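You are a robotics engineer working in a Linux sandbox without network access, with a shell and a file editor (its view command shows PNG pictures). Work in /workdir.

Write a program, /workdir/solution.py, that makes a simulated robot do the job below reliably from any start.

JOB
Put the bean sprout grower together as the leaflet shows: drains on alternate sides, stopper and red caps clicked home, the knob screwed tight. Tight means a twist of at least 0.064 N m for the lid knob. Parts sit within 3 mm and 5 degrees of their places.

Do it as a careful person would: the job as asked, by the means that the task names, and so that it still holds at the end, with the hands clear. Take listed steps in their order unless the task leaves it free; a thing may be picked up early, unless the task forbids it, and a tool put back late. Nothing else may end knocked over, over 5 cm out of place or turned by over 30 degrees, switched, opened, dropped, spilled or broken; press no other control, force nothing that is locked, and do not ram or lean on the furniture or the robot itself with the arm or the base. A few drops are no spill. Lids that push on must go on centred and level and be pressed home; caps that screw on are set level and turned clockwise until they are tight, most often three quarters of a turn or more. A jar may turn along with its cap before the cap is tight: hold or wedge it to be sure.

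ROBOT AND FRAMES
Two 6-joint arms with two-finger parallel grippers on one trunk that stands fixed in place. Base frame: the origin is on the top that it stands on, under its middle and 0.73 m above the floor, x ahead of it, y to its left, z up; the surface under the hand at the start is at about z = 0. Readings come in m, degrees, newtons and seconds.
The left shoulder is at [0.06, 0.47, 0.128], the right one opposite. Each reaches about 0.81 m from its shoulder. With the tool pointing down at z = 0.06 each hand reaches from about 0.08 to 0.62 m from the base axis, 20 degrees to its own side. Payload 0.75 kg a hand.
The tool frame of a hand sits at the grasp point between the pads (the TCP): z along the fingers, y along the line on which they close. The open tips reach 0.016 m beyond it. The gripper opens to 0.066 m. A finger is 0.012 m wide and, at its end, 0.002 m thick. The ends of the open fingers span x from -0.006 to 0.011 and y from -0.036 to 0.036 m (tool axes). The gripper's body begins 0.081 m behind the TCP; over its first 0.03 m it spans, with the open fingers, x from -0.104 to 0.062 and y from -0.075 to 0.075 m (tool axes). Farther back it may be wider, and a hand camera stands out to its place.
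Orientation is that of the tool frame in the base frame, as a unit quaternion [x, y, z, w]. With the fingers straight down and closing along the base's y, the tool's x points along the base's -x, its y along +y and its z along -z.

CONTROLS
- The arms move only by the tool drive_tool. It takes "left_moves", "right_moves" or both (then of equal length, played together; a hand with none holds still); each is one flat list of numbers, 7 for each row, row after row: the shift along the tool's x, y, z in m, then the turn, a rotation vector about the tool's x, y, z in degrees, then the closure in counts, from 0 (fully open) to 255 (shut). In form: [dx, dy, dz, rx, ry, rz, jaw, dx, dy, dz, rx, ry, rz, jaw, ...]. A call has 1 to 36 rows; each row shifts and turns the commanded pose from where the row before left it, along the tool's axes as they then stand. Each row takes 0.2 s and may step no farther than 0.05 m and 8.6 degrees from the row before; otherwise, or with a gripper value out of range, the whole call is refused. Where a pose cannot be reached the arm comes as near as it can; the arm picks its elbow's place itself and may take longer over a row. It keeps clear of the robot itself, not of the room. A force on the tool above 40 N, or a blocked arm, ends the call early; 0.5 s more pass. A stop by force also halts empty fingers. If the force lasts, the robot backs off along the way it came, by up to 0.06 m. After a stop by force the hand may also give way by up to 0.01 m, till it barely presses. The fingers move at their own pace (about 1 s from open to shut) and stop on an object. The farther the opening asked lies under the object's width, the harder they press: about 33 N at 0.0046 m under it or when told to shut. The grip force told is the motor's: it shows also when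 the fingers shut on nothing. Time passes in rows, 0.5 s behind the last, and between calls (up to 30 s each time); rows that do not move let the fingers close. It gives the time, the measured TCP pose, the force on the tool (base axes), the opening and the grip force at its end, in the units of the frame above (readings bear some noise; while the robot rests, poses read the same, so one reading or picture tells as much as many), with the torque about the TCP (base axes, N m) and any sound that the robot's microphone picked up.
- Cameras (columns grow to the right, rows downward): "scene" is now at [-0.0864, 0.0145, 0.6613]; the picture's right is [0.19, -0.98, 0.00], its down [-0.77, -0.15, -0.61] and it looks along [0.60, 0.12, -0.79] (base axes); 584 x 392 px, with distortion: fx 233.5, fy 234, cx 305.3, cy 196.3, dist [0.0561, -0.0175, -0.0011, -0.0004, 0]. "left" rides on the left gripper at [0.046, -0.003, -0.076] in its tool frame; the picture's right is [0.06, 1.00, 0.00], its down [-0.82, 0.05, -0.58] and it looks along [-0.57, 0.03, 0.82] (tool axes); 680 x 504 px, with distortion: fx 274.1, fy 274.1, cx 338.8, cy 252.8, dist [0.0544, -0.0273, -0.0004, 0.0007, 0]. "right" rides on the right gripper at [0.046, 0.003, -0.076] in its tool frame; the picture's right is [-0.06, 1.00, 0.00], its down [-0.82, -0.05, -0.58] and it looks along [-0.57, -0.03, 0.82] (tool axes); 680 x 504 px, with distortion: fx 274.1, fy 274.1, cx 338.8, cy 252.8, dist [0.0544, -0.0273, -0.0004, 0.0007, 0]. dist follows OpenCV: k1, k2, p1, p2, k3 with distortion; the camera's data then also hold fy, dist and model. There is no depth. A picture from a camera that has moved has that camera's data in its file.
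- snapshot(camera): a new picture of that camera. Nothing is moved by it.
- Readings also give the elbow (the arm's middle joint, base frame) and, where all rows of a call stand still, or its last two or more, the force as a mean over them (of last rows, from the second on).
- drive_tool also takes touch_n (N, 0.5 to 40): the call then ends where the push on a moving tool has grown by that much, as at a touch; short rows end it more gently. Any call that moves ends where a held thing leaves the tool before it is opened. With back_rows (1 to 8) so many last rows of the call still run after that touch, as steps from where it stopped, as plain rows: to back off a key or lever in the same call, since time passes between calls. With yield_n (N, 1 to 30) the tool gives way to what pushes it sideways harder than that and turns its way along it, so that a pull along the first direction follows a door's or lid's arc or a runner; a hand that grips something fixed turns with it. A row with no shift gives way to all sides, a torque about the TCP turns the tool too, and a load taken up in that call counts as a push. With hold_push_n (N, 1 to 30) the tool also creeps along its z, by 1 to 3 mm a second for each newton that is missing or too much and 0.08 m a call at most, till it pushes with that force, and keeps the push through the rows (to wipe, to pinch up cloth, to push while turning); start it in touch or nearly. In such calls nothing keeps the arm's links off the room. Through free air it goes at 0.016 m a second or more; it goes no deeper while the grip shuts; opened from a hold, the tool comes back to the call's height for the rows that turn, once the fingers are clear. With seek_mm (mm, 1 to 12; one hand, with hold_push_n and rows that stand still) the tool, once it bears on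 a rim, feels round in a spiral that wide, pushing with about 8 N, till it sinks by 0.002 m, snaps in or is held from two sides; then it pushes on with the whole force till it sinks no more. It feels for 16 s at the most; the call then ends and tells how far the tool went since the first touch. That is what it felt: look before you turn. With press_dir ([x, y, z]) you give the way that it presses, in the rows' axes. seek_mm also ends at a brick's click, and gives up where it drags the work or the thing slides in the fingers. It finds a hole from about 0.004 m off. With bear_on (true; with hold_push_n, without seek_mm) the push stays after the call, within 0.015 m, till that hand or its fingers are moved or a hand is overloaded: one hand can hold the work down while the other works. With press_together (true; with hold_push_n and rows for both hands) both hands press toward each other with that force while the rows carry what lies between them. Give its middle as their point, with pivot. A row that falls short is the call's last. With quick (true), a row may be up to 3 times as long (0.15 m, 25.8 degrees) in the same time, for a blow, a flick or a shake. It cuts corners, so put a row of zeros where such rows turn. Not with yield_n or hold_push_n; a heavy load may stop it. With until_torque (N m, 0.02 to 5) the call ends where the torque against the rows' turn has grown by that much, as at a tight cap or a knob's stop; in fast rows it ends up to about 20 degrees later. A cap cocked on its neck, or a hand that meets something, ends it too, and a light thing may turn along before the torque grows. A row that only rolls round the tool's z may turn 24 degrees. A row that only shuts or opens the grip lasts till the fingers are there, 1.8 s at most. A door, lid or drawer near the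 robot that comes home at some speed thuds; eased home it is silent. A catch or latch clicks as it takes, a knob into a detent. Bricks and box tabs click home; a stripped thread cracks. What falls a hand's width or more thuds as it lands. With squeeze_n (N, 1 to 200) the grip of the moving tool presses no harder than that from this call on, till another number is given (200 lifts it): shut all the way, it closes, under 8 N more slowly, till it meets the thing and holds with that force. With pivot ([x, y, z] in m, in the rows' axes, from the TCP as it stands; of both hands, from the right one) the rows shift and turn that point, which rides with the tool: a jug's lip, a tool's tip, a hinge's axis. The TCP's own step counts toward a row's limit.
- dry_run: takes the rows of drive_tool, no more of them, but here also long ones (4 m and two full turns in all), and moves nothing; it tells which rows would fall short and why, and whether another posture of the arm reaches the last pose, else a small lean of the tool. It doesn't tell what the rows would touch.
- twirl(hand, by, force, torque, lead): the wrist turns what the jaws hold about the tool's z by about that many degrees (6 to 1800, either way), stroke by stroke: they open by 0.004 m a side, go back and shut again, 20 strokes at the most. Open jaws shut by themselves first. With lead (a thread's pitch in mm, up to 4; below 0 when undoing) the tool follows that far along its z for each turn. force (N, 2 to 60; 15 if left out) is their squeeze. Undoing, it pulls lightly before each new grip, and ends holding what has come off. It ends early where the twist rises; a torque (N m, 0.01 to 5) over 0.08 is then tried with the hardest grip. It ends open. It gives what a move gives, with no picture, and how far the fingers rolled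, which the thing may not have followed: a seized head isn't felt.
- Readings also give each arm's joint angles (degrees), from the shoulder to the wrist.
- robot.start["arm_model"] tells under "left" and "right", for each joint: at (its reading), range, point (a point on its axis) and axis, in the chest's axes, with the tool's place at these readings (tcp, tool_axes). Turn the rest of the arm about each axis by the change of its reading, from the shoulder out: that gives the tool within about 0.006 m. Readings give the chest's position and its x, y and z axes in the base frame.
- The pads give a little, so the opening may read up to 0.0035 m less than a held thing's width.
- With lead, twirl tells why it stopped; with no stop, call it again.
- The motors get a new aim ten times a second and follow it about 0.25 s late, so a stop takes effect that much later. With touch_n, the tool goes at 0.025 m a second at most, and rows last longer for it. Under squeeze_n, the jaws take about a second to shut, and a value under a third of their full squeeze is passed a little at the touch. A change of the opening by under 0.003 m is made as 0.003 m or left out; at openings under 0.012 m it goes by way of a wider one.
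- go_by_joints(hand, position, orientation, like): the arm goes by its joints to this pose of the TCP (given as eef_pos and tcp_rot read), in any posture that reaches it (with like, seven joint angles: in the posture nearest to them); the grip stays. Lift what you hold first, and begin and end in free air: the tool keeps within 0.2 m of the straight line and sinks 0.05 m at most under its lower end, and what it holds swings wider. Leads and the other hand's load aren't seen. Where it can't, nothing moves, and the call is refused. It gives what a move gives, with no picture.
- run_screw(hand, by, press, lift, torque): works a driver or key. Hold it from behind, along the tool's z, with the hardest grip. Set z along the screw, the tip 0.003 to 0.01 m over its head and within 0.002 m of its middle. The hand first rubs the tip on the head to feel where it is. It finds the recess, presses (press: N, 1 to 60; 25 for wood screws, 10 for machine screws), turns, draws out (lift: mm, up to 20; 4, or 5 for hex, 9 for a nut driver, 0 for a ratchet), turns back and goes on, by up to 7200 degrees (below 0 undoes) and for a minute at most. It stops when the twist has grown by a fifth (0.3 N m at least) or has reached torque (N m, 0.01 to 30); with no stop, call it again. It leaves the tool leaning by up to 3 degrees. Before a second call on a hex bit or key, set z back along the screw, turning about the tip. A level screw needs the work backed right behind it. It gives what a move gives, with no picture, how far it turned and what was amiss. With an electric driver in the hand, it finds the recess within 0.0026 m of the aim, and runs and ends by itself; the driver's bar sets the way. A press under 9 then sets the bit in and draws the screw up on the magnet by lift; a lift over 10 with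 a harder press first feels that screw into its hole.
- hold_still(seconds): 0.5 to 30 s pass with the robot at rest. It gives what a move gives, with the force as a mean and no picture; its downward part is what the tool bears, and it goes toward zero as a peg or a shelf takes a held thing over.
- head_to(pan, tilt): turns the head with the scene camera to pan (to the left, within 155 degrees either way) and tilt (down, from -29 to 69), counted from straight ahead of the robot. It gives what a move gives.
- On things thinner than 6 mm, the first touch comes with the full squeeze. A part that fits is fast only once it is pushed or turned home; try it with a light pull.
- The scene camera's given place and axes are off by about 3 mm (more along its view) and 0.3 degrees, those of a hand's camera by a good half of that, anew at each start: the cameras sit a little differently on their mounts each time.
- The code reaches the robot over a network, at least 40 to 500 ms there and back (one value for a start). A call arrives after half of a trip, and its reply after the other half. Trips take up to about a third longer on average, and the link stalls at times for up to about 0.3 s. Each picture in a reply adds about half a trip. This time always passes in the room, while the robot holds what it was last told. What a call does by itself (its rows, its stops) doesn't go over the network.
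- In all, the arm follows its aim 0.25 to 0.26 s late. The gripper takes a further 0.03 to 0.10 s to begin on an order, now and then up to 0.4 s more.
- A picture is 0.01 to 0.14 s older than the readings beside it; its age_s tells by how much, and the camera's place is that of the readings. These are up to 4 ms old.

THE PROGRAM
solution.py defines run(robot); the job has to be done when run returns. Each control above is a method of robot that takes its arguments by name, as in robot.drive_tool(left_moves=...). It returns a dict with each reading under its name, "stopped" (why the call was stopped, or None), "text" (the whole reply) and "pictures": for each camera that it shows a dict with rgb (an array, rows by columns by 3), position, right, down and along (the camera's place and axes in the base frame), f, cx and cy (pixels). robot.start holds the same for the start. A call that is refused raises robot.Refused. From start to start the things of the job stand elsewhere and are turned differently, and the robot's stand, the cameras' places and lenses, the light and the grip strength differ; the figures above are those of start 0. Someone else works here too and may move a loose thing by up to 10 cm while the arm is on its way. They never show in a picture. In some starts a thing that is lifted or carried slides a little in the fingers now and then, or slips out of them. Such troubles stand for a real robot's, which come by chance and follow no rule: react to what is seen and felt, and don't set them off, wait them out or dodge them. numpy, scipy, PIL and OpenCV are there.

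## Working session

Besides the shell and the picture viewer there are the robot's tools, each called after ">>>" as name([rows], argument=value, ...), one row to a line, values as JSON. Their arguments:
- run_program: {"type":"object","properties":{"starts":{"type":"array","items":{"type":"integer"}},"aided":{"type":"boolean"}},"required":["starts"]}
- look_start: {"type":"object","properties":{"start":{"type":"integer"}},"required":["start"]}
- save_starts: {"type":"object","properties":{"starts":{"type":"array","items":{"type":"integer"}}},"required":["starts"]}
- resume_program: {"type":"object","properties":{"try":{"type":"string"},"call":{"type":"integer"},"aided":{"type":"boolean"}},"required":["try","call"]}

Start 0 reads:
time_s: 0.0
left_eef_pos: [0.3026, 0.1825, 0.2485]
left_tcp_rot: [0.003, 1.0, 0.006, -0.004]
left_contact_force: [0.0, -0.1, 0.1]
left_ft_torque: [-0.02, -0.01, -0.03]
left_grip_width: 0.0659
left_finger_force: 0.1
left_joint angles: [49.9, 3.9, 0.0, 81.2, 0.0, 95.7, 49.6]
left_elbow: [0.112, 0.4089, 0.423]
right_eef_pos: [0.3291, -0.1267, 0.2218]
right_tcp_rot: [-0.002, 1.0, -0.006, -0.005]
right_contact_force: [0.3, 0.1, 0.3]
right_ft_torque: [0.0, -0.04, -0.02]
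right_grip_width: 0.0659
right_finger_force: 0.1
right_joint angles: [51.9, 16.1, 0.0, 69.8, 0.0, 95.1, 51.7]
right_elbow: [0.146, -0.3599, 0.4]
chest position: [0.0001, 0.0001, 0.128]
chest axes: [[1.0, -0.0002, 0.0], [0.0002, 1.0, 0.0], [0.0, 0.0, 1.0]]
head pan, tilt: [11.1, 52.1]
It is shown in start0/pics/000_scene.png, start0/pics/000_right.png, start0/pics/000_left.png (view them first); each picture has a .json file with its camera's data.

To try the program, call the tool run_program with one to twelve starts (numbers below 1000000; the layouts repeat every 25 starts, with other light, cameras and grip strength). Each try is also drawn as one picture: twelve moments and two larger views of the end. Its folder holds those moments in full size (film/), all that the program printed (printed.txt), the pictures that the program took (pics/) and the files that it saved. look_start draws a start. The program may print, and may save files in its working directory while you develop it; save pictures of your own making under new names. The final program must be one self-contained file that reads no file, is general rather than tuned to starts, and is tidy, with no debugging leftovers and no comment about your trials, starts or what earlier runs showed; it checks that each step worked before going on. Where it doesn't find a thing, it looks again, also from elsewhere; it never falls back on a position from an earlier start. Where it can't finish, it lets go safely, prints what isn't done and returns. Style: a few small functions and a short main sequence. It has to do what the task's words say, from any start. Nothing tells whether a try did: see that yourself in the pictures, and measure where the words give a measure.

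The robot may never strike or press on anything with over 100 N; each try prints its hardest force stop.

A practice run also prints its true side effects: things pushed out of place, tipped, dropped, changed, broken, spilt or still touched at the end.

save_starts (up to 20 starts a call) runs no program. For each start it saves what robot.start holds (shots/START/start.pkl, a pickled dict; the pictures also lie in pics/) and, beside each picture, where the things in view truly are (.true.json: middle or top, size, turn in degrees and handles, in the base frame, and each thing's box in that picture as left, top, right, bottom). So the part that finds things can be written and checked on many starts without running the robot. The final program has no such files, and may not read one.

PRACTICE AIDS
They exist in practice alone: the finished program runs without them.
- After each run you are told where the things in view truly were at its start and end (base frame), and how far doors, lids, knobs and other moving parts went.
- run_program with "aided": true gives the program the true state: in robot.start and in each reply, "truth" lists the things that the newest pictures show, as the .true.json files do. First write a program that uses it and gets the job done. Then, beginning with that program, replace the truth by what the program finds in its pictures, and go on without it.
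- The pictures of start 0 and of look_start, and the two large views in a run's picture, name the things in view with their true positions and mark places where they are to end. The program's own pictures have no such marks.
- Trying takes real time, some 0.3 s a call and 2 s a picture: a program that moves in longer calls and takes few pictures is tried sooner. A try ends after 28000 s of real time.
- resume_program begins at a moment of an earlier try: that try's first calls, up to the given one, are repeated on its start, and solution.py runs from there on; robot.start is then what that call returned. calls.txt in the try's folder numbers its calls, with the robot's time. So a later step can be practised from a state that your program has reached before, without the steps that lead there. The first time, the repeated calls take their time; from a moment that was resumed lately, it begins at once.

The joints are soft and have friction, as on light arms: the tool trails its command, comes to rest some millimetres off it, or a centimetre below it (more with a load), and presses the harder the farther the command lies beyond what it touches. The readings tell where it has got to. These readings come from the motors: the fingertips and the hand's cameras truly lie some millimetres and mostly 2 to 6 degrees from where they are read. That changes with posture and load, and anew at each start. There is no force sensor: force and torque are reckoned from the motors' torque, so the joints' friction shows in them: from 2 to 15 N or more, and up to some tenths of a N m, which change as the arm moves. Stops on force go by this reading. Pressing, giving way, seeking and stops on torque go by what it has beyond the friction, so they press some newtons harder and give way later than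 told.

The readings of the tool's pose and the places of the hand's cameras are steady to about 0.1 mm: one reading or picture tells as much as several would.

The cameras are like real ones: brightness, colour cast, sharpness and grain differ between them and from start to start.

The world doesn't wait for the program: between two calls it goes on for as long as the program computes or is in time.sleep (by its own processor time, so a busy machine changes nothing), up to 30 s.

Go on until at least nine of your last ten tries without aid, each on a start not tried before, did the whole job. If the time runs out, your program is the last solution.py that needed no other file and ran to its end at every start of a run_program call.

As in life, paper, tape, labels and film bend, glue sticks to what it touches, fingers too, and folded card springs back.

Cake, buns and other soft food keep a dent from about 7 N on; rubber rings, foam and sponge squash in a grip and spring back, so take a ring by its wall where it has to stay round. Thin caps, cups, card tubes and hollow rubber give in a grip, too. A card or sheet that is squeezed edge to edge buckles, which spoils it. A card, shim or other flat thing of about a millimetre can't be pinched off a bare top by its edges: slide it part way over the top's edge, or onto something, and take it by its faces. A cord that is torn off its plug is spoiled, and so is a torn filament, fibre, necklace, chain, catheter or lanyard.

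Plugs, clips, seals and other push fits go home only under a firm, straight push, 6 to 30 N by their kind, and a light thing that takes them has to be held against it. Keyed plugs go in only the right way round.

```bash
cd /workdir && ls -laR . | head -50 && cat start0/pics/*.json && nproc && free -g && python3 -V && pip list 2>/dev/null | head -50
```

```text
.:
total 16
drwxr-xr-x  4 agent agent 4096 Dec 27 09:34 .
drwxr-xr-x 22 root  root  4096 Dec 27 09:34 ..
drwxr-xr-x  2 agent agent 4096 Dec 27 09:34 pics
drwxr-xr-x  3 agent agent 4096 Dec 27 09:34 start0

./pics:
total 8
drwxr-xr-x 2 agent agent 4096 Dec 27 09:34 .
drwxr-xr-x 4 agent agent 4096 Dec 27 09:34 ..

./start0:
total 12
drwxr-xr-x 3 agent agent 4096 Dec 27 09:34 .
drwxr-xr-x 4 agent agent 4096 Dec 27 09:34 ..
drwxr-xr-x 2 agent agent 4096 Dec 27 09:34 pics

./start0/pics:
total 1268
drwxr-xr-x 2 agent agent   4096 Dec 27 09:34 .
drwxr-xr-x 3 agent agent   4096 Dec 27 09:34 ..
-rw-r--r-- 1 agent agent    277 Jan  1  1970 000_left.json
-rw-r--r-- 1 agent agent 474449 Jan  1  1970 000_left.png
-rw-r--r-- 1 agent agent    280 Jan  1  1970 000_right.json
-rw-r--r-- 1 agent agent 442180 Jan  1  1970 000_right.png
-rw-r--r-- 1 agent agent    278 Jan  1  1970 000_scene.json
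-rw-r--r-- 1 agent agent 356582 Jan  1  1970 000_scene.png
{"position": [0.2575, 0.1786, 0.3253], "right": [-0.0559, 0.9984, 0.0128], "down": [0.8215, 0.0387, 0.5688], "along": [0.5673, 0.0423, -0.8224], "f": 274.1, "cx": 338.8, "cy": 252.8, "fy": 274.1, "dist": [0.0544, -0.0273, -0.0004, 0.0007, 0], "model": "radial", "age_s": 0.043}{"position": [0.2836, -0.1231, 0.2977], "right": [0.0557, 0.9983, -0.0129], "down": [0.8229, -0.0385, 0.5669], "along": [0.5655, -0.0421, -0.8237], "f": 274.1, "cx": 338.8, "cy": 252.8, "fy": 274.1, "dist": [0.0544, -0.0273, -0.0004, 0.0007, 0], "model": "radial", "age_s": 0.044}{"position": [-0.0864, 0.0145, 0.6613], "right": [0.1922, -0.9814, 0.0], "down": [-0.7749, -0.1518, -0.6136], "along": [0.6022, 0.118, -0.7896], "f": 233.5, "cx": 305.3, "cy": 196.3, "fy": 234.0, "dist": [0.0561, -0.0175, -0.0011, -0.0004, 0], "model": "radial", "age_s": 0.049}2
               total        used        free      shared  buff/cache   available
Mem:               3           0           3           0           0           3
Swap:              0           0           0
Python 3.13.15
```

View /workdir/start0/pics/000_scene.png

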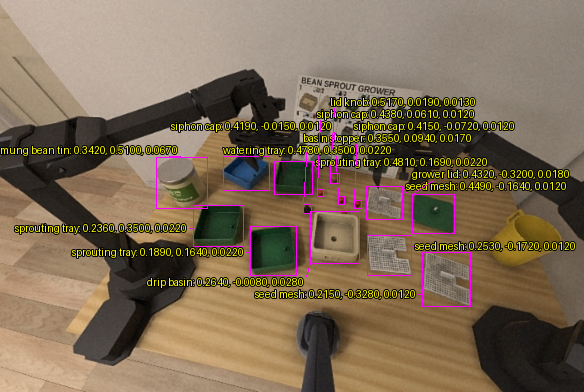

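View /workdir/start0/pics/000_left.png

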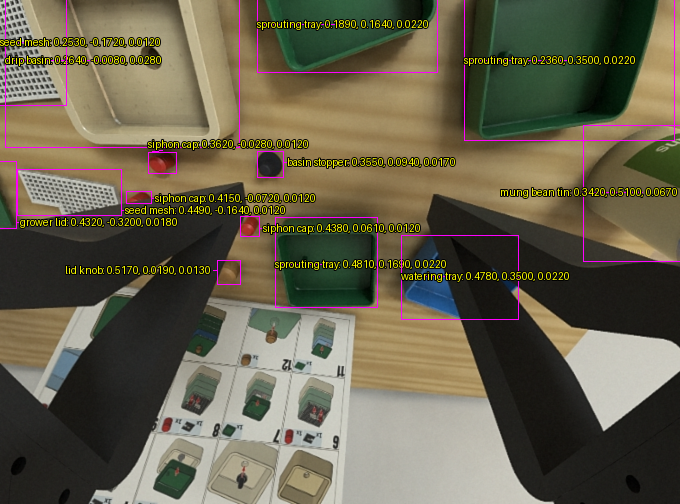

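View /workdir/start0/pics/000_right.png

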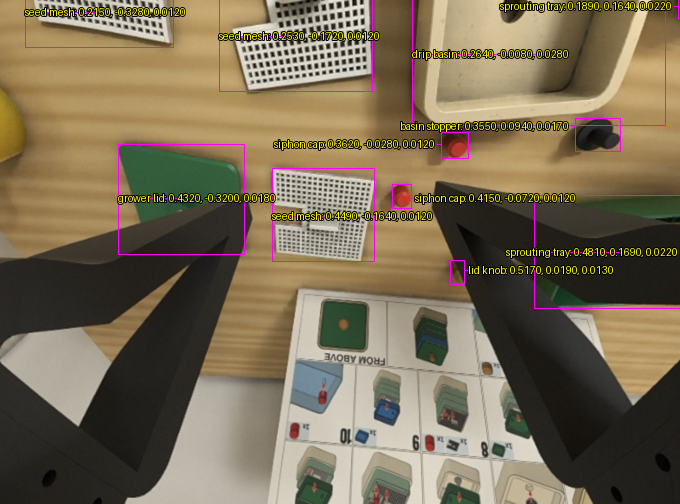

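>>> save_starts(starts=[0,1,2,3,4,5,6,7,8,9,10,11,12,13,14,15,16,17,18,19])

```text
shots/0: start.pkl, pics/000_scene.true.json, pics/000_right.true.json, pics/000_left.true.json
shots/1: start.pkl, pics/000_scene.true.json, pics/000_right.true.json, pics/000_left.true.json
shots/2: start.pkl, pics/000_scene.true.json, pics/000_right.true.json, pics/000_left.true.json
shots/3: start.pkl, pics/000_scene.true.json, pics/000_right.true.json, pics/000_left.true.json
shots/4: start.pkl, pics/000_scene.true.json, pics/000_right.true.json, pics/000_left.true.json
shots/5: start.pkl, pics/000_scene.true.json, pics/000_right.true.json, pics/000_left.true.json
shots/6: start.pkl, pics/000_scene.true.json, pics/000_right.true.json, pics/000_left.true.json
shots/7: start.pkl, pics/000_scene.true.json, pics/000_right.true.json, pics/000_left.true.json
shots/8: start.pkl, pics/000_scene.true.json, pics/000_right.true.json, pics/000_left.true.json
shots/9: start.pkl, pics/000_scene.true.json, pics/000_right.true.json, pics/000_left.true.json
shots/10: start.pkl, pics/000_scene.true.json, pics/000_right.true.json, pics/000_left.true.json
shots/11: start.pkl, pics/000_scene.true.json, pics/000_right.true.json, pics/000_left.true.json
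shots/12: start.pkl, pics/000_scene.true.json, pics/000_right.true.json, pics/000_left.true.json
shots/13: start.pkl, pics/000_scene.true.json, pics/000_right.true.json, pics/000_left.true.json
shots/14: start.pkl, pics/000_scene.true.json, pics/000_right.true.json, pics/000_left.true.json
shots/15: start.pkl, pics/000_scene.true.json, pics/000_right.true.json, pics/000_left.true.json
shots/16: start.pkl, pics/000_scene.true.json, pics/000_right.true.json, pics/000_left.true.json
shots/17: start.pkl, pics/000_scene.true.json, pics/000_right.true.json, pics/000_left.true.json
shots/18: start.pkl, pics/000_scene.true.json, pics/000_right.true.json, pics/000_left.true.json
shots/19: start.pkl, pics/000_scene.true.json, pics/000_right.true.json, pics/000_left.true.json
```

>>> look_start(start=1)

```text
time_s: 0.0
left_eef_pos: [0.3297, 0.1232, 0.2214]
left_tcp_rot: [0.004, 1.0, 0.006, -0.006]
left_contact_force: [0.1, -1.0, -0.3]
left_ft_torque: [-0.05, -0.03, -0.01]
left_grip_width: 0.066
left_finger_force: 0.1
left_joint angles: [52.1, 16.8, 0.0, 68.8, 0.1, 95.4, 51.7]
left_elbow: [0.148, 0.3571, 0.398]
right_eef_pos: [0.3107, -0.1666, 0.2812]
right_tcp_rot: [-0.003, 1.0, -0.004, -0.005]
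right_contact_force: [-0.4, 0.9, -0.6]
right_ft_torque: [0.06, -0.05, -0.02]
right_grip_width: 0.066
right_finger_force: 0.1
right_joint angles: [50.4, 8.6, 0.0, 68.9, 0.1, 103.3, 50.0]
right_elbow: [0.126, -0.3899, 0.416]
chest position: [-0.0001, 0.0, 0.1282]
chest axes: [[1.0, -0.0002, 0.0], [0.0002, 1.0, 0.0], [0.0, 0.0, 1.0]]
head pan, tilt: [2.5, 59.1]
pictures: runs/002_start1/pics/000_scene.png, runs/002_start1/pics/000_right.png, runs/002_start1/pics/000_left.png
```

```bash
cd /workdir && cat shots/0/pics/000_scene.true.json; echo; ls shots/0 shots/0/pics; python3 -c "
import pickle,pprint
s=pickle.load(open('shots/0/start.pkl','rb'))
for k,v in s.items():
    if k=='pictures':
        for c,p in v.items(): print(c,{a:(b if a!='rgb' else b.shape) for a,b in p.items()})
    else: print(k,':',v)
import cv2,scipy,numpy,PIL
print(cv2.__version__,scipy.__version__,numpy.__version__,PIL.__version__)
"; python3 -c "import matplotlib; print(matplotlib.__version__)"; python3 -c "import mujoco"; python3 -c "import torch"; which gcc g++
```

```text
{"time_s": 0.0, "things": [{"name": "drip basin", "centre": [0.264, -0.008, 0.028], "size": [0.136, 0.136, 0.055], "yaw": -86.0, "tilt": 0, "foot_top_z": [0.0, 0.055], "box": [310, 211, 359, 263]}, {"name": "sprouting tray", "centre": [0.189, 0.164, 0.022], "size": [0.124, 0.124, 0.044], "yaw": -70.0, "tilt": 0, "foot_top_z": [0.0, 0.044], "box": [250, 226, 296, 275]}, {"name": "seed mesh", "centre": [0.253, -0.172, 0.012], "size": [0.112, 0.112, 0.024], "yaw": -84.0, "tilt": 0, "foot_top_z": [0.0, 0.024], "box": [367, 235, 411, 275]}, {"name": "sprouting tray", "centre": [0.236, 0.35, 0.022], "size": [0.124, 0.124, 0.044], "yaw": -78.0, "tilt": 0, "foot_top_z": [0.0, 0.044], "box": [193, 205, 243, 246]}, {"name": "seed mesh",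 "centre": [0.215, -0.328, 0.012], "size": [0.112, 0.112, 0.024], "yaw": -100.0, "tilt": 0, "foot_top_z": [0.0, 0.024], "box": [422, 252, 470, 306]}, {"name": "sprouting tray", "centre": [0.481, 0.169, 0.022], "size": [0.124, 0.124, 0.044], "yaw": -84.0, "tilt": 0, "foot_top_z": [0.0, 0.044], "box": [274, 161, 312, 194]}, {"name": "seed mesh", "centre": [0.449, -0.164, 0.012], "size": [0.112, 0.112, 0.024], "yaw": -96.0, "tilt": 0, "foot_top_z": [0.0, 0.024], "box": [366, 186, 402, 219]}, {"name": "watering tray", "centre": [0.478, 0.35, 0.022], "size": [0.124, 0.124, 0.044], "yaw": -109.0, "tilt": 0, "foot_top_z": [0.0, 0.044], "box": [223, 156, 269, 190]}, {"name": "grower lid", "centre": [0.432, -0.32, 0.018], "size": [0.124, 0.124, 0.036], "yaw": -100.0, "tilt": 0, "foot_top_z": [0.0, 0.036], "box": [412, 194, 454, 233]}, {"name": "basin stopper", "centre": [0.355, 0.094, 0.017], "size": [0.028, 0.028, 0.034], "yaw": -95.0, "tilt": 0, "foot_top_z": [0.0, 0.034], "box": [303, 204, 311, 213]}, {"name": "siphon cap", "centre": [0.415, -0.072, 0.012], "size": [0.018, 0.018, 0.024], "yaw": -76.0, "tilt": 0, "foot_top_z": [0.0, 0.024], "box": [354, 200, 361, 208]}, {"name": "siphon cap", "centre": [0.362, -0.028, 0.012], "size": [0.018, 0.018, 0.024], "yaw": -97.0, "tilt": 0, "foot_top_z": [0.0, 0.024]}, {"name": "siphon cap", "centre": [0.419, -0.015, 0.012], "size": [0.018, 0.018, 0.024], "yaw": -110.0, "tilt": 0, "foot_top_z": [0.0, 0.024], "box": [338, 196, 344, 204]}, {"name": "siphon cap", "centre": [0.438, 0.061, 0.012], "size": [0.018, 0.018, 0.024], "yaw": -103.0, "tilt": 0, "foot_top_z": [0.0, 0.024], "box": [317, 189, 323, 196]}, {"name": "lid knob", "centre": [0.517, 0.019, 0.013], "size": [0.03, 0.03, 0.025], "yaw": -87.0, "tilt": 0, "foot_top_z": [0.0, 0.025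], "box": [330, 173, 339, 183]}, {"name": "mung bean tin", "centre": [0.342, 0.51, 0.067], "size": [0.107, 0.107, 0.134], "yaw": -90.0, "tilt": 0, "foot_top_z": [0.0, 0.134], "box": [156, 157, 207, 208]}]}
shots/0:
pics
start.pkl

shots/0/pics:
000_left.json
000_left.png
000_left.true.json
000_right.json
000_right.png
000_right.true.json
000_scene.json
000_scene.png
000_scene.true.json
stopped : None
text : time_s: 0.0
left_eef_pos: [0.3026, 0.1825, 0.2485]
left_tcp_rot: [0.003, 1.0, 0.006, -0.004]
left_contact_force: [0.0, -0.1, 0.1]
left_ft_torque: [-0.02, -0.01, -0.03]
left_grip_width: 0.0659
left_finger_force: 0.1
left_joint angles: [49.9, 3.9, 0.0, 81.2, 0.0, 95.7, 49.6]
left_elbow: [0.112, 0.4089, 0.423]
right_eef_pos: [0.3291, -0.1267, 0.2218]
right_tcp_rot: [-0.002, 1.0, -0.006, -0.005]
right_contact_force: [0.3, 0.1, 0.3]
right_ft_torque: [0.0, -0.04, -0.02]
right_grip_width: 0.0659
right_finger_force: 0.1
right_joint angles: [51.9, 16.1, 0.0, 69.8, 0.0, 95.1, 51.7]
right_elbow: [0.146, -0.3599, 0.4]
chest position: [0.0001, 0.0001, 0.128]
chest axes: [[1.0, -0.0002, 0.0], [0.0002, 1.0, 0.0], [0.0, 0.0, 1.0]]
head pan, tilt: [11.1, 52.1]
time_s : 0.0
left_eef_pos : [0.3026, 0.1825, 0.2485]
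left_tcp_rot : [0.003, 1.0, 0.006, -0.004]
left_contact_force : [0.0, -0.1, 0.1]
left_ft_torque : [-0.02, -0.01, -0.03]
left_grip_width : 0.0659
left_finger_force : 0.1
left_joint angles : [49.9, 3.9, 0.0, 81.2, 0.0, 95.7, 49.6]
left_elbow : [0.112, 0.4089, 0.423]
right_eef_pos : [0.3291, -0.1267, 0.2218]
right_tcp_rot : [-0.002, 1.0, -0.006, -0.005]
right_contact_force : [0.3, 0.1, 0.3]
right_ft_torque : [0.0, -0.04, -0.02]
right_grip_width : 0.0659
right_finger_force : 0.1
right_joint angles : [51.9, 16.1, 0.0, 69.8, 0.0, 95.1, 51.7]
right_elbow : [0.146, -0.3599, 0.4]
chest position : [0.0001, 0.0001, 0.128]
chest axes : [[1.0, -0.0002, 0.0], [0.0002, 1.0, 0.0], [0.0, 0.0, 1.0]]
head pan, tilt : [11.1, 52.1]
scene {'position': array([-0.0864,  0.0145,  0.6613]), 'right': array([ 0.1922, -0.9814,  0.    ]), 'down': array([-0.7749, -0.1518, -0.6136]), 'along': array([ 0.6022,  0.118 , -0.7896]), 'f': 233.5, 'cx': 305.3, 'cy': 196.3, 'fy': 234.0, 'dist': array([ 0.0561, -0.0175, -0.0011, -0.0004,  0.    ]), 'model': 'radial', 'age_s': 0.049, 'rgb': (392, 584, 3)}
right {'position': array([ 0.2836, -0.1231,  0.2977]), 'right': array([ 0.0557,  0.9983, -0.0129]), 'down': array([ 0.8229, -0.0385,  0.5669]), 'along': array([ 0.5655, -0.0421, -0.8237]), 'f': 274.1, 'cx': 338.8, 'cy': 252.8, 'fy': 274.1, 'dist': array([ 0.0544, -0.0273, -0.0004,  0.0007,  0.    ]), 'model': 'radial', 'age_s': 0.044, 'rgb': (504, 680, 3)}
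left {'position': array([0.2575, 0.1786, 0.3253]), 'right': array([-0.0559,  0.9984,  0.0128]), 'down': array([0.8215, 0.0387, 0.5688]), 'along': array([ 0.5673,  0.0423, -0.8224]), 'f': 274.1, 'cx': 338.8, 'cy': 252.8, 'fy': 274.1, 'dist': array([ 0.0544, -0.0273, -0.0004,  0.0007,  0.    ]), 'model': 'radial', 'age_s': 0.043, 'rgb': (504, 680, 3)}
arm_model : {'left': {'at': [49.86, 3.95, 0.0, 81.25, -0.04, 95.65, 49.56], 'range': [[-175.0, 175.0], [-104.0, 70.0], [0.0, 0.0], [2.0, 178.0], [-175.0, 175.0], [-105.0, 126.0], [-175.0, 175.0]], 'point': [[0.06, 0.47, -0.048], [0.06, 0.47, 0.0], [0.06, 0.47, 0.0], [0.1116, 0.4088, 0.2952], [0.2401, 0.2564, 0.312], [0.3043, 0.1803, 0.3204], [0.3034, 0.1815, 0.2156]], 'axis': [[0.0, 0.0, -1.0], [0.7644, 0.6447, 0.0], [0.0, 0.0, 0.0], [0.7644, 0.6447, 0.0], [-0.6424, 0.7618, -0.0838], [0.7644, 0.6447, 0.0006], [0.0091, -0.0117, 0.9999]], 'slides': [False, False, False, False, False, False, False], 'tcp': [0.3026, 0.1826, 0.1206], 'tool_axes': [[-1.0, 0.0043, 0.0083], [0.0044, 0.9999, 0.0117], [-0.0083, 0.0117, -0.9999]]}, 'right': {'at': [51.91, 16.07, 0.0, 69.79, 0.04, 95.11, 51.65], 'range': [[-175.0, 175.0], [-104.0, 70.0], [0.0, 0.0], [2.0, 178.0], [-175.0, 175.0], [-105.0, 126.0], [-175.0, 175.0]], 'point': [[0.06, -0.47, -0.048], [0.06, -0.47, 0.0], [0.06, -0.47, 0.0], [0.1465, -0.3596, 0.2718], [0.2696, -0.2026, 0.2863], [0.3311, -0.1241, 0.2935], [0.33, -0.1254, 0.1888]], 'axis': [[0.0, 0.0, 1.0], [-0.7871, 0.6169, 0.0], [0.0, 0.0, 0.0], [-0.7871, 0.6169, 0.0], [0.6153, 0.785, 0.0722], [-0.7871, 0.6168, 0.0007], [-0.011, -0.0129, -0.9999]], 'slides': [False, False, False, False, False, False, False], 'tcp': [0.329, -0.1267, 0.0938], 'tool_axes': [[-0.9999, -0.0037, 0.0102], [-0.0038, 0.9999, -0.0129], [-0.0102, -0.0129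, -0.9999]]}}
4.12.0 1.16.1 2.3.5 12.3.0Traceback (most recent call last):
  File "<string>", line 1, in <module>
    import matplotlib; print(matplotlib.__version__)
    ^^^^^^^^^^^^^^^^^
ModuleNotFoundError: No module named 'matplotlib'
Traceback (most recent call last):
  File "<string>", line 1, in <module>
    import torch
ModuleNotFoundError: No module named 'torch'
which: no gcc in (/usr/local/sbin:/usr/local/bin:/usr/sbin:/usr/bin:/sbin:/bin)
which: no g++ in (/usr/local/sbin:/usr/local/bin:/usr/sbin:/usr/bin:/sbin:/bin)
```

View /workdir/runs/002_start1/pics/000_scene.png

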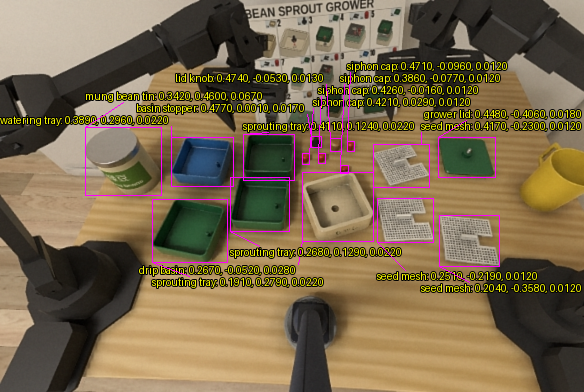

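>>> save_starts(starts=[20,21,22,23,24])

```text
shots/20: start.pkl, pics/000_scene.true.json, pics/000_right.true.json, pics/000_left.true.json
shots/21: start.pkl, pics/000_scene.true.json, pics/000_right.true.json, pics/000_left.true.json
shots/22: start.pkl, pics/000_scene.true.json, pics/000_right.true.json, pics/000_left.true.json
shots/23: start.pkl, pics/000_scene.true.json, pics/000_right.true.json, pics/000_left.true.json
shots/24: start.pkl, pics/000_scene.true.json, pics/000_right.true.json, pics/000_left.true.json
```

```bash
cd /workdir && python3 -c "
import pickle,json,cv2,numpy as np
ims=[]
for i in range(25):
    s=pickle.load(open(f'shots/{i}/start.pkl','rb'))
    im=s['pictures']['scene']['rgb'][:,:,::-1].copy()
    cv2.putText(im,str(i),(5,25),0,0.8,(0,0,255),2)
    ims.append(im)
    t=json.load(open(f'shots/{i}/pics/000_scene.true.json'))['things']
    print(i, s['head pan, tilt'], np.round(s['pictures']['scene']['position'],3), ' '.join('%s(%.2f,%.2f,%d)'%(''.join(w[0] for w in x['name'].split()),x['centre'][0],x['centre'][1],x['yaw']) for x in t))
for k in range(3):
    sub=ims[k*9:k*9+9]
    while len(sub)<9: sub.append(np.zeros_like(ims[0]))
    cv2.imwrite(f'pics/m{k}.png',np.vstack([np.hstack(sub[r*3:r*3+3]) for r in range(3)]))
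"
```

```text
0 [11.1, 52.1] [-0.086  0.014  0.661] db(0.26,-0.01,-86) st(0.19,0.16,-70) sm(0.25,-0.17,-84) st(0.24,0.35,-78) sm(0.21,-0.33,-100) st(0.48,0.17,-84) sm(0.45,-0.16,-96) wt(0.48,0.35,-109) gl(0.43,-0.32,-100) bs(0.35,0.09,-95) sc(0.41,-0.07,-76) sc(0.36,-0.03,-97) sc(0.42,-0.01,-110) sc(0.44,0.06,-103) lk(0.52,0.02,-87) mbt(0.34,0.51,-90)
1 [2.5, 59.1] [-0.092  0.003  0.653] db(0.27,-0.05,-69) st(0.27,0.13,-91) sm(0.25,-0.22,-85) st(0.19,0.28,-100) sm(0.20,-0.36,-94) st(0.41,0.12,-88) sm(0.42,-0.23,-71) wt(0.39,0.30,-93) gl(0.45,-0.41,-92) bs(0.48,0.00,-67) sc(0.42,0.03,-68) sc(0.43,-0.02,-89) sc(0.39,-0.08,-75) sc(0.47,-0.10,-79) lk(0.47,-0.05,-93) mbt(0.34,0.46,-90)
2 [-3.6, 59.2] [-0.093 -0.004  0.652] db(0.25,0.01,-84) st(0.24,0.17,-98) sm(0.25,-0.16,-83) st(0.25,0.34,-102) sm(0.22,-0.34,-77) st(0.40,0.18,-79) sm(0.41,-0.16,-80) wt(0.43,0.35,-77) gl(0.42,-0.33,-108) bs(0.36,0.05,-63) sc(0.35,-0.02,-73) sc(0.40,0.06,-104) sc(0.37,-0.06,-59) sc(0.46,0.04,-119) lk(0.45,-0.01,-78) mbt(0.34,0.51,-90)
3 [2.1, 65.9] [-0.1    0.002  0.645] db(0.24,-0.06,-102) st(0.22,0.13,-94) sm(0.22,-0.23,-88) st(0.16,0.29,-82) sm(0.07,-0.24,-90) st(0.40,0.14,-88) sm(0.37,-0.22,-96) wt(0.33,0.30,-84) gl(0.37,-0.39,-123) bs(0.42,0.01,-69) sc(0.38,0.03,-74) sc(0.36,-0.04,-100) sc(0.35,-0.09,-71) sc(0.44,-0.13,-92) lk(0.44,-0.05,-51) rj(0.30,-0.56,-90)
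4 [4.1, 58.0] [-0.091  0.005  0.654] db(0.26,0.00,-108) st(0.19,0.18,-90) sm(0.27,-0.17,-94) st(0.26,0.33,-85) sm(0.31,-0.32,-109) st(0.43,0.17,-87) sm(0.42,-0.16,-84) wt(0.42,0.34,-88) gl(0.49,-0.34,-59) bs(0.46,0.04,-87) sc(0.33,0.14,-114) sc(0.38,0.02,-68) sc(0.39,-0.04,-85) sc(0.46,-0.06,-75) lk(0.47,-0.01,-101) sgl(0.66,0.03,-88)
5 [0.5, 58.7] [-0.092  0.001  0.653] db(0.29,0.01,-92) st(0.23,0.16,-79) sm(0.25,-0.15,-108) st(0.26,0.35,-94) sm(0.17,-0.31,-87) st(0.43,0.19,-87) sm(0.45,-0.17,-86) wt(0.48,0.34,-77) gl(0.41,-0.33,-73) bs(0.46,0.06,-103) sc(0.41,0.07,-94) sc(0.41,0.01,-79) sc(0.35,-0.15,-93) sc(0.40,-0.03,-73) lk(0.47,-0.01,-93) sgl(0.69,-0.09,-87)
6 [-5.5, 66.4] [-0.101 -0.006  0.645] db(0.27,-0.02,-91) st(0.18,0.15,-116) sm(0.25,-0.17,-89) st(0.24,0.34,-76) sm(0.19,-0.34,-91) st(0.39,0.15,-94) sm(0.42,-0.16,-78) wt(0.42,0.33,-59) gl(0.44,-0.33,-76) bs(0.49,0.06,-92) sc(0.43,0.05,-63) sc(0.37,-0.04,-88) sc(0.36,0.02,-92) sc(0.42,-0.02,-102) lk(0.47,0.00,-108) mbt(0.34,0.51,-90)
7 [-4.2, 54.9] [-0.088 -0.005  0.658] db(0.25,-0.07,-91) st(0.17,0.11,-103) sm(0.24,-0.22,-81) st(0.23,0.30,-80) sm(0.21,-0.40,-66) st(0.45,0.13,-89) sm(0.42,-0.24,-88) wt(0.46,0.30,-99) gl(0.41,-0.38,-91) bs(0.50,-0.03,-84) sc(0.44,0.00,-77) sc(0.45,-0.05,-119) sc(0.41,-0.04,-91) sc(0.46,-0.10,-85) lk(0.35,-0.05,-66) sgl(0.66,-0.18,-98)
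8 [6.0, 56.1] [-0.089  0.008  0.656] db(0.26,0.02,-92) st(0.23,0.17,-84) sm(0.21,-0.16,-62) st(0.26,0.35,-95) sm(0.22,-0.32,-72) st(0.44,0.18,-95) sm(0.39,-0.15,-94) wt(0.47,0.35,-110) gl(0.43,-0.33,-90) bs(0.51,0.00,-99) sc(0.34,0.13,-73) sc(0.36,-0.06,-91) sc(0.45,0.04,-81) sc(0.48,-0.09,-84) lk(0.36,-0.01,-85) mbt(0.34,0.51,-90)
9 [3.1, 58.1] [-0.091  0.004  0.654] db(0.27,0.00,-77) st(0.21,0.18,-94) sm(0.23,-0.15,-89) st(0.26,0.36,-84) sm(0.21,-0.32,-60) st(0.45,0.15,-94) sm(0.44,-0.17,-94) wt(0.44,0.30,-94) gl(0.49,-0.32,-90) bs(0.46,0.04,-90) sc(0.33,0.15,-65) sc(0.45,-0.01,-107) sc(0.42,0.05,-75) sc(0.41,-0.05,-72) lk(0.50,-0.01,-93) sgl(0.63,0.08,-90)
10 [-2.0, 60.0] [-0.093 -0.002  0.652] db(0.28,-0.05,-102) st(0.20,0.13,-97) sm(0.19,-0.22,-80) st(0.20,0.29,-99) sm(0.24,-0.40,-83) st(0.39,0.12,-82) sm(0.39,-0.23,-116) wt(0.50,0.29,-110) gl(0.46,-0.41,-73) bs(0.48,0.01,-70) sc(0.44,0.02,-92) sc(0.42,-0.03,-79) sc(0.39,0.00,-100) sc(0.41,-0.10,-101) lk(0.47,-0.07,-87) sgl(0.65,-0.05,-96)
11 [1.9, 57.6] [-0.091  0.002  0.654] db(0.24,-0.01,-91) st(0.19,0.15,-102) sm(0.23,-0.17,-113) st(0.24,0.35,-67) sm(0.22,-0.35,-103) st(0.40,0.18,-91) sm(0.39,-0.15,-93) wt(0.51,0.33,-90) gl(0.41,-0.32,-85) bs(0.45,0.05,-91) sc(0.46,-0.01,-68) sc(0.34,-0.05,-82) sc(0.38,-0.06,-77) sc(0.46,-0.06,-73) lk(0.36,0.05,-121) sgl(0.65,-0.06,-81)
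12 [-4.8, 52.7] [-0.086 -0.006  0.661] db(0.27,-0.00,-83) st(0.24,0.17,-93) sm(0.26,-0.16,-80) st(0.25,0.35,-78) sm(0.26,-0.33,-60) st(0.43,0.17,-97) sm(0.45,-0.15,-97) wt(0.42,0.36,-93) gl(0.48,-0.33,-103) bs(0.52,0.06,-76) sc(0.46,0.04,-91) sc(0.37,0.03,-103) sc(0.41,-0.06,-72) sc(0.42,-0.00,-69) lk(0.50,-0.03,-82) sgl(0.66,0.12,-86)
13 [-1.1, 65.0] [-0.099 -0.001  0.646] db(0.28,-0.00,-88) st(0.20,0.16,-91) sm(0.25,-0.17,-84) st(0.24,0.34,-79) sm(0.23,-0.36,-91) st(0.37,0.18,-78) sm(0.46,-0.16,-101) wt(0.46,0.36,-99) gl(0.41,-0.33,-91) bs(0.48,0.13,-59) sc(0.38,0.06,-70) sc(0.44,0.05,-95) sc(0.40,-0.04,-89) sc(0.38,-0.01,-78) lk(0.46,0.00,-99) mbt(0.34,0.51,-90)
14 [6.0, 52.7] [-0.086  0.008  0.66 ] db(0.26,-0.01,-81) st(0.20,0.17,-86) sm(0.22,-0.17,-103) st(0.26,0.35,-105) sm(0.24,-0.34,-67) st(0.38,0.15,-86) sm(0.42,-0.15,-88) wt(0.46,0.36,-100) gl(0.40,-0.31,-90) bs(0.45,0.05,-93) sc(0.37,0.04,-89) sc(0.41,0.02,-97) sc(0.40,-0.04,-109) sc(0.45,-0.06,-90) lk(0.46,-0.02,-91) sgl(0.65,-0.05,-75)
15 [-1.9, 56.3] [-0.089 -0.002  0.656] db(0.28,0.01,-107) st(0.24,0.18,-96) sm(0.24,-0.17,-72) st(0.25,0.35,-97) sm(0.24,-0.34,-63) st(0.40,0.18,-92) sm(0.40,-0.16,-86) wt(0.47,0.34,-87) gl(0.41,-0.32,-99) bs(0.47,0.07,-120) sc(0.42,0.07,-99) sc(0.40,0.02,-95) sc(0.42,-0.02,-108) sc(0.45,-0.07,-112) lk(0.47,0.00,-75) sgl(0.63,-0.04,-93)
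16 [2.7, 55.0] [-0.088  0.003  0.658] db(0.28,0.01,-79) st(0.22,0.19,-91) sm(0.19,-0.17,-95) st(0.25,0.34,-89) sm(0.22,-0.35,-57) st(0.41,0.18,-94) sm(0.43,-0.20,-84) wt(0.43,0.36,-87) gl(0.47,-0.36,-81) bs(0.50,0.04,-96) sc(0.45,0.02,-78) sc(0.42,-0.08,-103) sc(0.33,-0.10,-120) sc(0.50,-0.03,-114) lk(0.49,-0.11,-88) sgl(0.66,0.05,-85)
17 [-10.8, 55.6] [-0.09  -0.013  0.657] db(0.31,-0.06,-90) st(0.14,0.04,-71) sm(0.22,-0.23,-89) st(0.17,0.29,-83) sm(0.25,-0.41,-87) st(0.32,0.12,-96) sm(0.42,-0.21,-94) wt(0.39,0.28,-87) gl(0.46,-0.38,-49) bs(0.49,0.05,-75) sc(0.42,0.05,-98) sc(0.44,-0.00,-114) sc(0.41,-0.12,-93) sc(0.32,-0.24,-88) lk(0.46,-0.05,-78) sgl(0.65,0.03,-81)
18 [-1.9, 61.1] [-0.095 -0.002  0.65 ] db(0.31,0.02,-90) st(0.12,0.15,-70) sm(0.15,-0.05,-92) st(0.24,0.33,-103) sm(0.21,-0.24,-107) st(0.40,0.18,-89) sm(0.37,-0.16,-83) wt(0.41,0.36,-95) gl(0.41,-0.36,-103) bs(0.45,0.08,-86) sc(0.31,0.16,-97) sc(0.41,0.08,-107) sc(0.40,-0.01,-62) sc(0.43,-0.04,-76) lk(0.45,0.00,-77) sgl(0.63,-0.06,-98)
19 [4.8, 54.0] [-0.087  0.006  0.659] db(0.28,-0.06,-98) st(0.20,0.12,-76) sm(0.23,-0.23,-92) st(0.20,0.31,-75) sm(0.25,-0.38,-83) st(0.39,0.11,-92) sm(0.38,-0.24,-88) wt(0.38,0.28,-105) gl(0.46,-0.41,-99) bs(0.49,0.03,-82) sc(0.39,-0.01,-92) sc(0.40,-0.04,-91) sc(0.40,-0.13,-62) sc(0.45,-0.15,-79) lk(0.45,-0.06,-101) sgl(0.63,-0.01,-89)
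20 [3.2, 62.4] [-0.096  0.004  0.649] db(0.29,-0.06,-103) st(0.23,0.13,-92) sm(0.24,-0.23,-93) st(0.23,0.31,-85) sm(0.25,-0.37,-76) st(0.38,0.11,-92) sm(0.39,-0.22,-88) wt(0.42,0.29,-91) gl(0.47,-0.41,-74) bs(0.48,0.03,-85) sc(0.42,0.00,-94) sc(0.41,-0.04,-97) sc(0.42,-0.09,-82) sc(0.40,-0.14,-104) lk(0.49,-0.04,-79) sgl(0.67,0.06,-99)
21 [1.2, 59.1] [-0.092  0.001  0.653] db(0.29,-0.01,-85) st(0.20,0.17,-74) sm(0.20,-0.16,-91) st(0.24,0.35,-119) sm(0.20,-0.35,-107) st(0.38,0.18,-98) sm(0.38,-0.16,-91) wt(0.41,0.35,-85) gl(0.44,-0.36,-95) bs(0.47,0.06,-119) sc(0.40,0.06,-100) sc(0.41,0.01,-96) sc(0.41,-0.02,-92) sc(0.47,-0.07,-87) lk(0.47,-0.00,-70) sgl(0.61,-0.03,-89)
22 [0.4, 61.0] [-0.095  0.     0.65 ] db(0.26,-0.01,-99) st(0.19,0.16,-80) sm(0.22,-0.17,-100) st(0.23,0.34,-66) sm(0.16,-0.33,-117) st(0.42,0.16,-85) sm(0.40,-0.18,-89) wt(0.43,0.31,-89) gl(0.41,-0.34,-92) bs(0.47,0.05,-93) sc(0.41,0.05,-57) sc(0.41,0.00,-115) sc(0.39,-0.07,-55) sc(0.49,-0.10,-76) lk(0.47,0.00,-88) sgl(0.65,-0.10,-102)
23 [-5.4, 53.0] [-0.086 -0.007  0.66 ] db(0.28,-0.01,-78) st(0.26,0.18,-92) sm(0.20,-0.17,-84) st(0.24,0.37,-92) sm(0.22,-0.36,-120) st(0.43,0.17,-86) sm(0.41,-0.20,-103) wt(0.43,0.35,-101) gl(0.40,-0.37,-92) bs(0.47,0.05,-82) sc(0.42,0.06,-107) sc(0.41,0.01,-95) sc(0.41,-0.08,-84) sc(0.49,-0.07,-68) lk(0.46,-0.01,-89) sgl(0.63,-0.09,-92)
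24 [1.5, 60.4] [-0.094  0.002  0.651] db(0.30,-0.01,-94) st(0.25,0.17,-77) sm(0.13,-0.09,-107) st(0.25,0.34,-96) sm(0.18,-0.29,-69) st(0.41,0.19,-91) sm(0.36,-0.16,-81) wt(0.42,0.37,-93) gl(0.48,-0.33,-106) bs(0.48,0.06,-72) sc(0.42,0.06,-71) sc(0.40,0.02,-97) sc(0.41,-0.05,-78) sc(0.47,-0.11,-108) lk(0.47,0.01,-93) sgl(0.62,0.06,-93)
```

View /workdir/pics/m0.png

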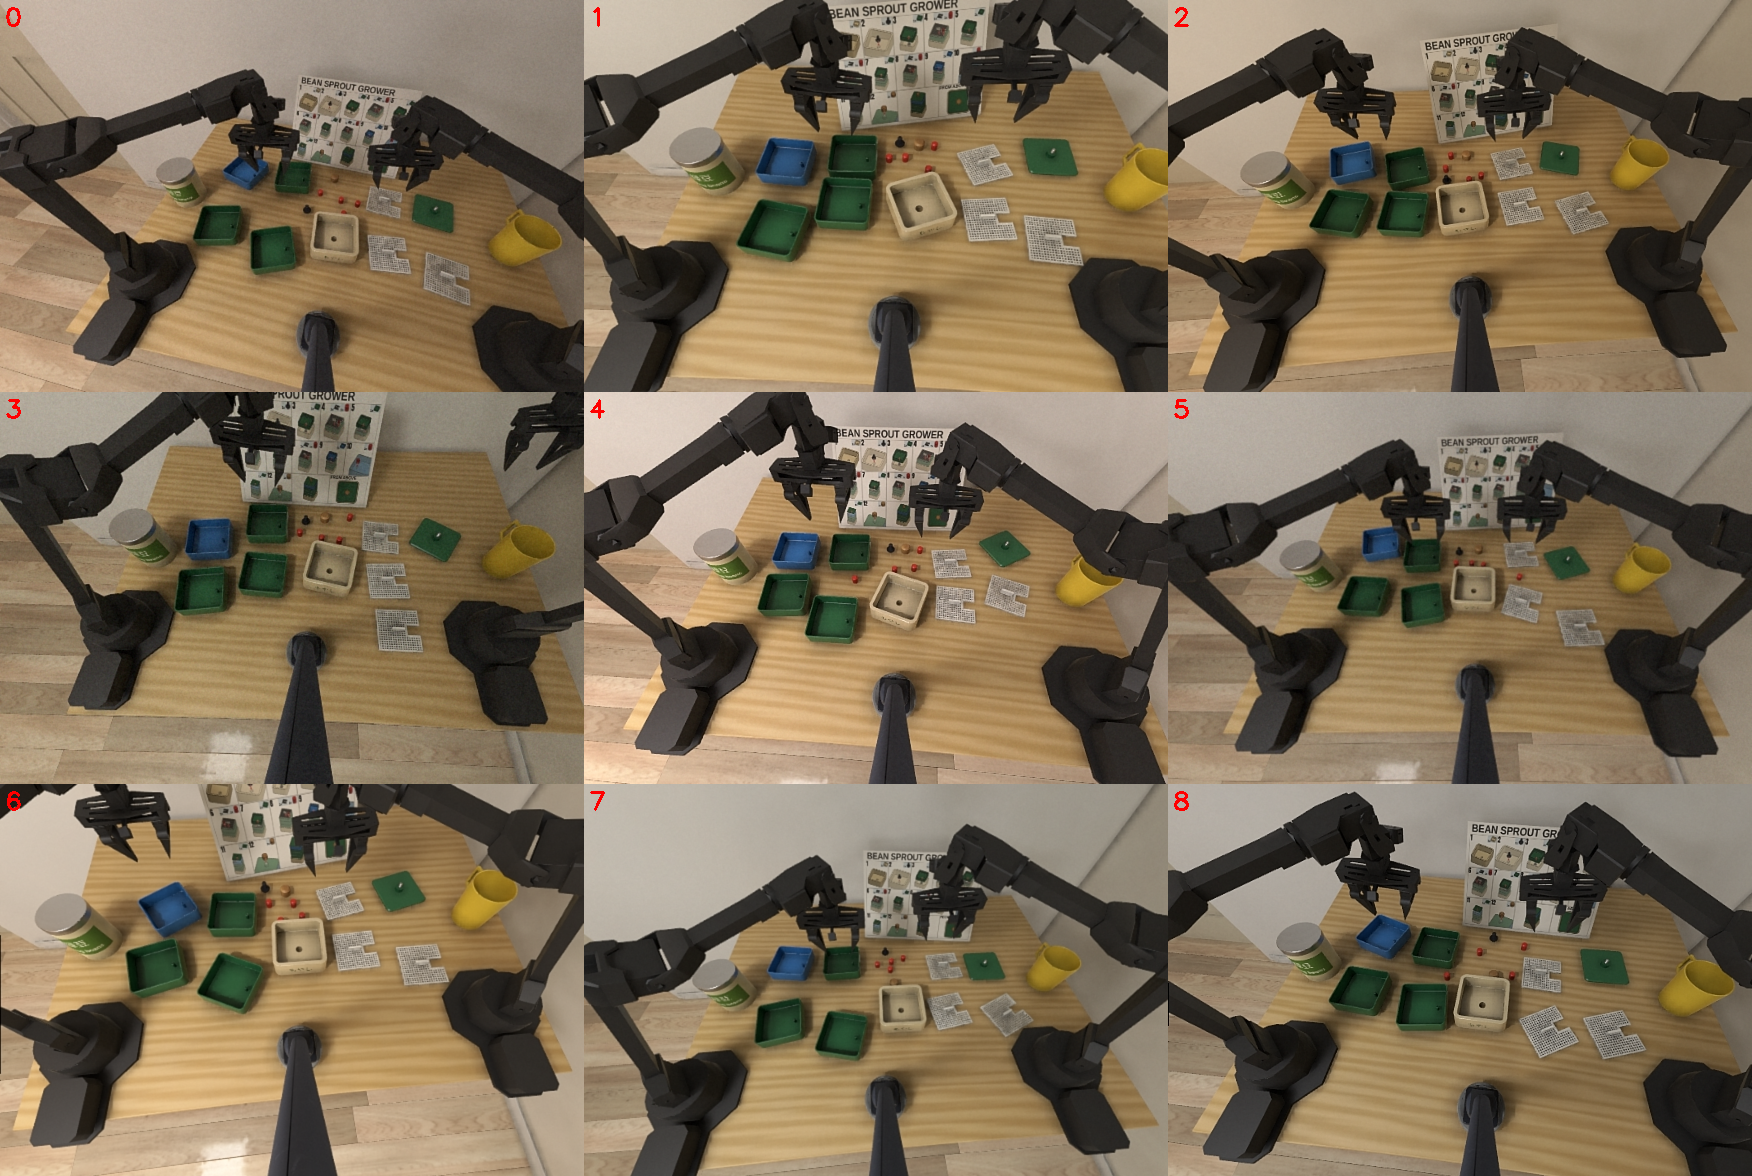

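```bash
cd /workdir && python3 -c "
import json
for i in [0,4,5]:
  for c in ['scene','left','right']:
    t=json.load(open(f'shots/{i}/pics/000_{c}.true.json'))['things']
    for x in t:
        if 'leaf' in x['name'] or 'jug' in x['name']: print(i,c,x)
"
python3 -c "import mujoco; print(mujoco.__version__)"; python3 -c "
import importlib.metadata as m
print(sorted(d.metadata['Name'] for d in m.distributions()))"
mkdir -p dev
cat > dev/base.py <<'EOF'
import numpy as np, cv2, pickle, time
from scipy.spatial.transform import Rotation as Rot

DOWN = np.diag([-1.0, 1.0, -1.0])
def rz(d): return Rot.from_euler('z', d, degrees=True).as_matrix()
def ry(d): return Rot.from_euler('y', d, degrees=True).as_matrix()
def rx(d): return Rot.from_euler('x', d, degrees=True).as_matrix()

class Arm:
    def __init__(s, robot, side):
        s.robot, s.side = robot, side
        s.read(robot.start)
        s.cp, s.cR, s.jaw = s.p.copy(), s.R.copy(), 0
    def read(s, r):
        s.r = r
        s.p = np.array(r[s.side+'_eef_pos']); s.R = Rot.from_quat(r[s.side+'_tcp_rot']).as_matrix()
    def rows(s, p, R, jaw, step=0.04, turn=8.0):
        d = p - s.cp; rv = Rot.from_matrix(s.cR.T @ R).as_rotvec(degrees=True)
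        n = int(max(1, np.ceil(np.linalg.norm(d)/step), np.ceil(np.linalg.norm(rv)/turn)))
        out = []; Rc = s.cR
        for i in range(n):
            out.append(list(Rc.T @ d / n) + list(rv/n) + [jaw]); Rc = Rc @ Rot.from_rotvec(rv/n, degrees=True).as_matrix()
        return out
    def go(s, p, R=None, jaw=None, step=0.04, **kw):
        p = np.array(p, float); R = s.cR if R is None else R; jaw = s.jaw if jaw is None else jaw
        rows = s.rows(p, R, jaw, step)
        r = s.robot.drive_tool(**{s.side+'_moves': [float(x) for row in rows for x in row]}, **kw)
        s.cp, s.cR, s.jaw = p, R, jaw
        s.read(r)
        return r
EOF
cat dev/base.py > solution.py; cat >> solution.py <<'EOF'
def run(robot):
    L, R = Arm(robot,'left'), Arm(robot,'right')
    print([m for m in dir(robot) if not m.startswith('_')])
    r = R.go([0.3,-0.35,0.25]); print(r['text']); print(r.keys(), r['pictures'].keys())
    for p,a in [([0.45,0.05,0.22],-30),([0.50,0.08,0.17],-35),([0.50,-0.04,0.17],-35),([0.49,0.08,0.08],-35),([0.49,-0.04,0.08],-35)]:
        r = L.go(p, ry(a)@DOWN); print(r['text'])
        r = robot.snapshot(camera='left'); print(r['text'])
    r = L.go([0.3,0.35,0.25],DOWN)
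    r = robot.snapshot(camera='scene')
EOF
```

```text
4 scene {'name': 'sprout grower leaflet', 'centre': [0.657, 0.026, 0.133], 'size': [0.42, 0.193, 0.265], 'yaw': -88.0, 'tilt': 0, 'foot_top_z': [0.0, 0.265], 'box': [248, 34, 382, 139]}
4 left {'name': 'sprout grower leaflet', 'centre': [0.657, 0.026, 0.133], 'size': [0.42, 0.193, 0.265], 'yaw': -88.0, 'tilt': 0, 'foot_top_z': [0.0, 0.265], 'box': [90, 292, 402, 527]}
4 right {'name': 'sprout grower leaflet', 'centre': [0.657, 0.026, 0.133], 'size': [0.42, 0.193, 0.265], 'yaw': -88.0, 'tilt': 0, 'foot_top_z': [0.0, 0.265], 'box': [251, 280, 627, 526]}
5 scene {'name': 'sprout grower leaflet', 'centre': [0.685, -0.086, 0.133], 'size': [0.42, 0.193, 0.265], 'yaw': -87.0, 'tilt': 0, 'foot_top_z': [0.0, 0.265], 'box': [269, 41, 395, 138]}
5 left {'name': 'sprout grower leaflet', 'centre': [0.685, -0.086, 0.133], 'size': [0.42, 0.193, 0.265], 'yaw': -87.0, 'tilt': 0, 'foot_top_z': [0.0, 0.265], 'box': [-13, 304, 319, 526]}
5 right {'name': 'sprout grower leaflet', 'centre': [0.685, -0.086, 0.133], 'size': [0.42, 0.193, 0.265], 'yaw': -87.0, 'tilt': 0, 'foot_top_z': [0.0, 0.265], 'box': [239, 283, 607, 526]}
3.10.0
['PyOpenGL', 'absl-py', 'etils', 'fsspec', 'glfw', 'importlib_resources', 'mujoco', 'numpy', 'opencv-python-headless', 'pillow', 'scipy', 'typing_extensions', 'zipp']
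```

```bash
cd /workdir && cat dev/base.py > solution.py; cat >> solution.py <<'EOF'
def run(robot):
    L, R = Arm(robot,'left'), Arm(robot,'right')
    print([m for m in dir(robot) if not m.startswith('_')])
    r = R.go([0.3,-0.35,0.25]); print(r['text']); print(r.keys(), r['pictures'].keys())
    for p,a in [([0.53,0.03,0.25],-40),([0.63,0.15,0.26],-50),([0.63,0.03,0.26],-50),([0.63,-0.08,0.26],-50),([0.58,-0.08,0.19],-50),([0.58,0.03,0.19],-50),([0.58,0.15,0.19],-50),([0.53,0.15,0.12],-45),([0.53,0.03,0.12],-45),([0.53,-0.08,0.12],-45)]:
        r = L.go(p, ry(a)@DOWN); print(r['text'])
        r = robot.snapshot(camera='left'); print(r['text'])
    r = L.go([0.3,0.35,0.25],DOWN)
    r = robot.snapshot(camera='scene')
EOF
```

```text
(no output)
```

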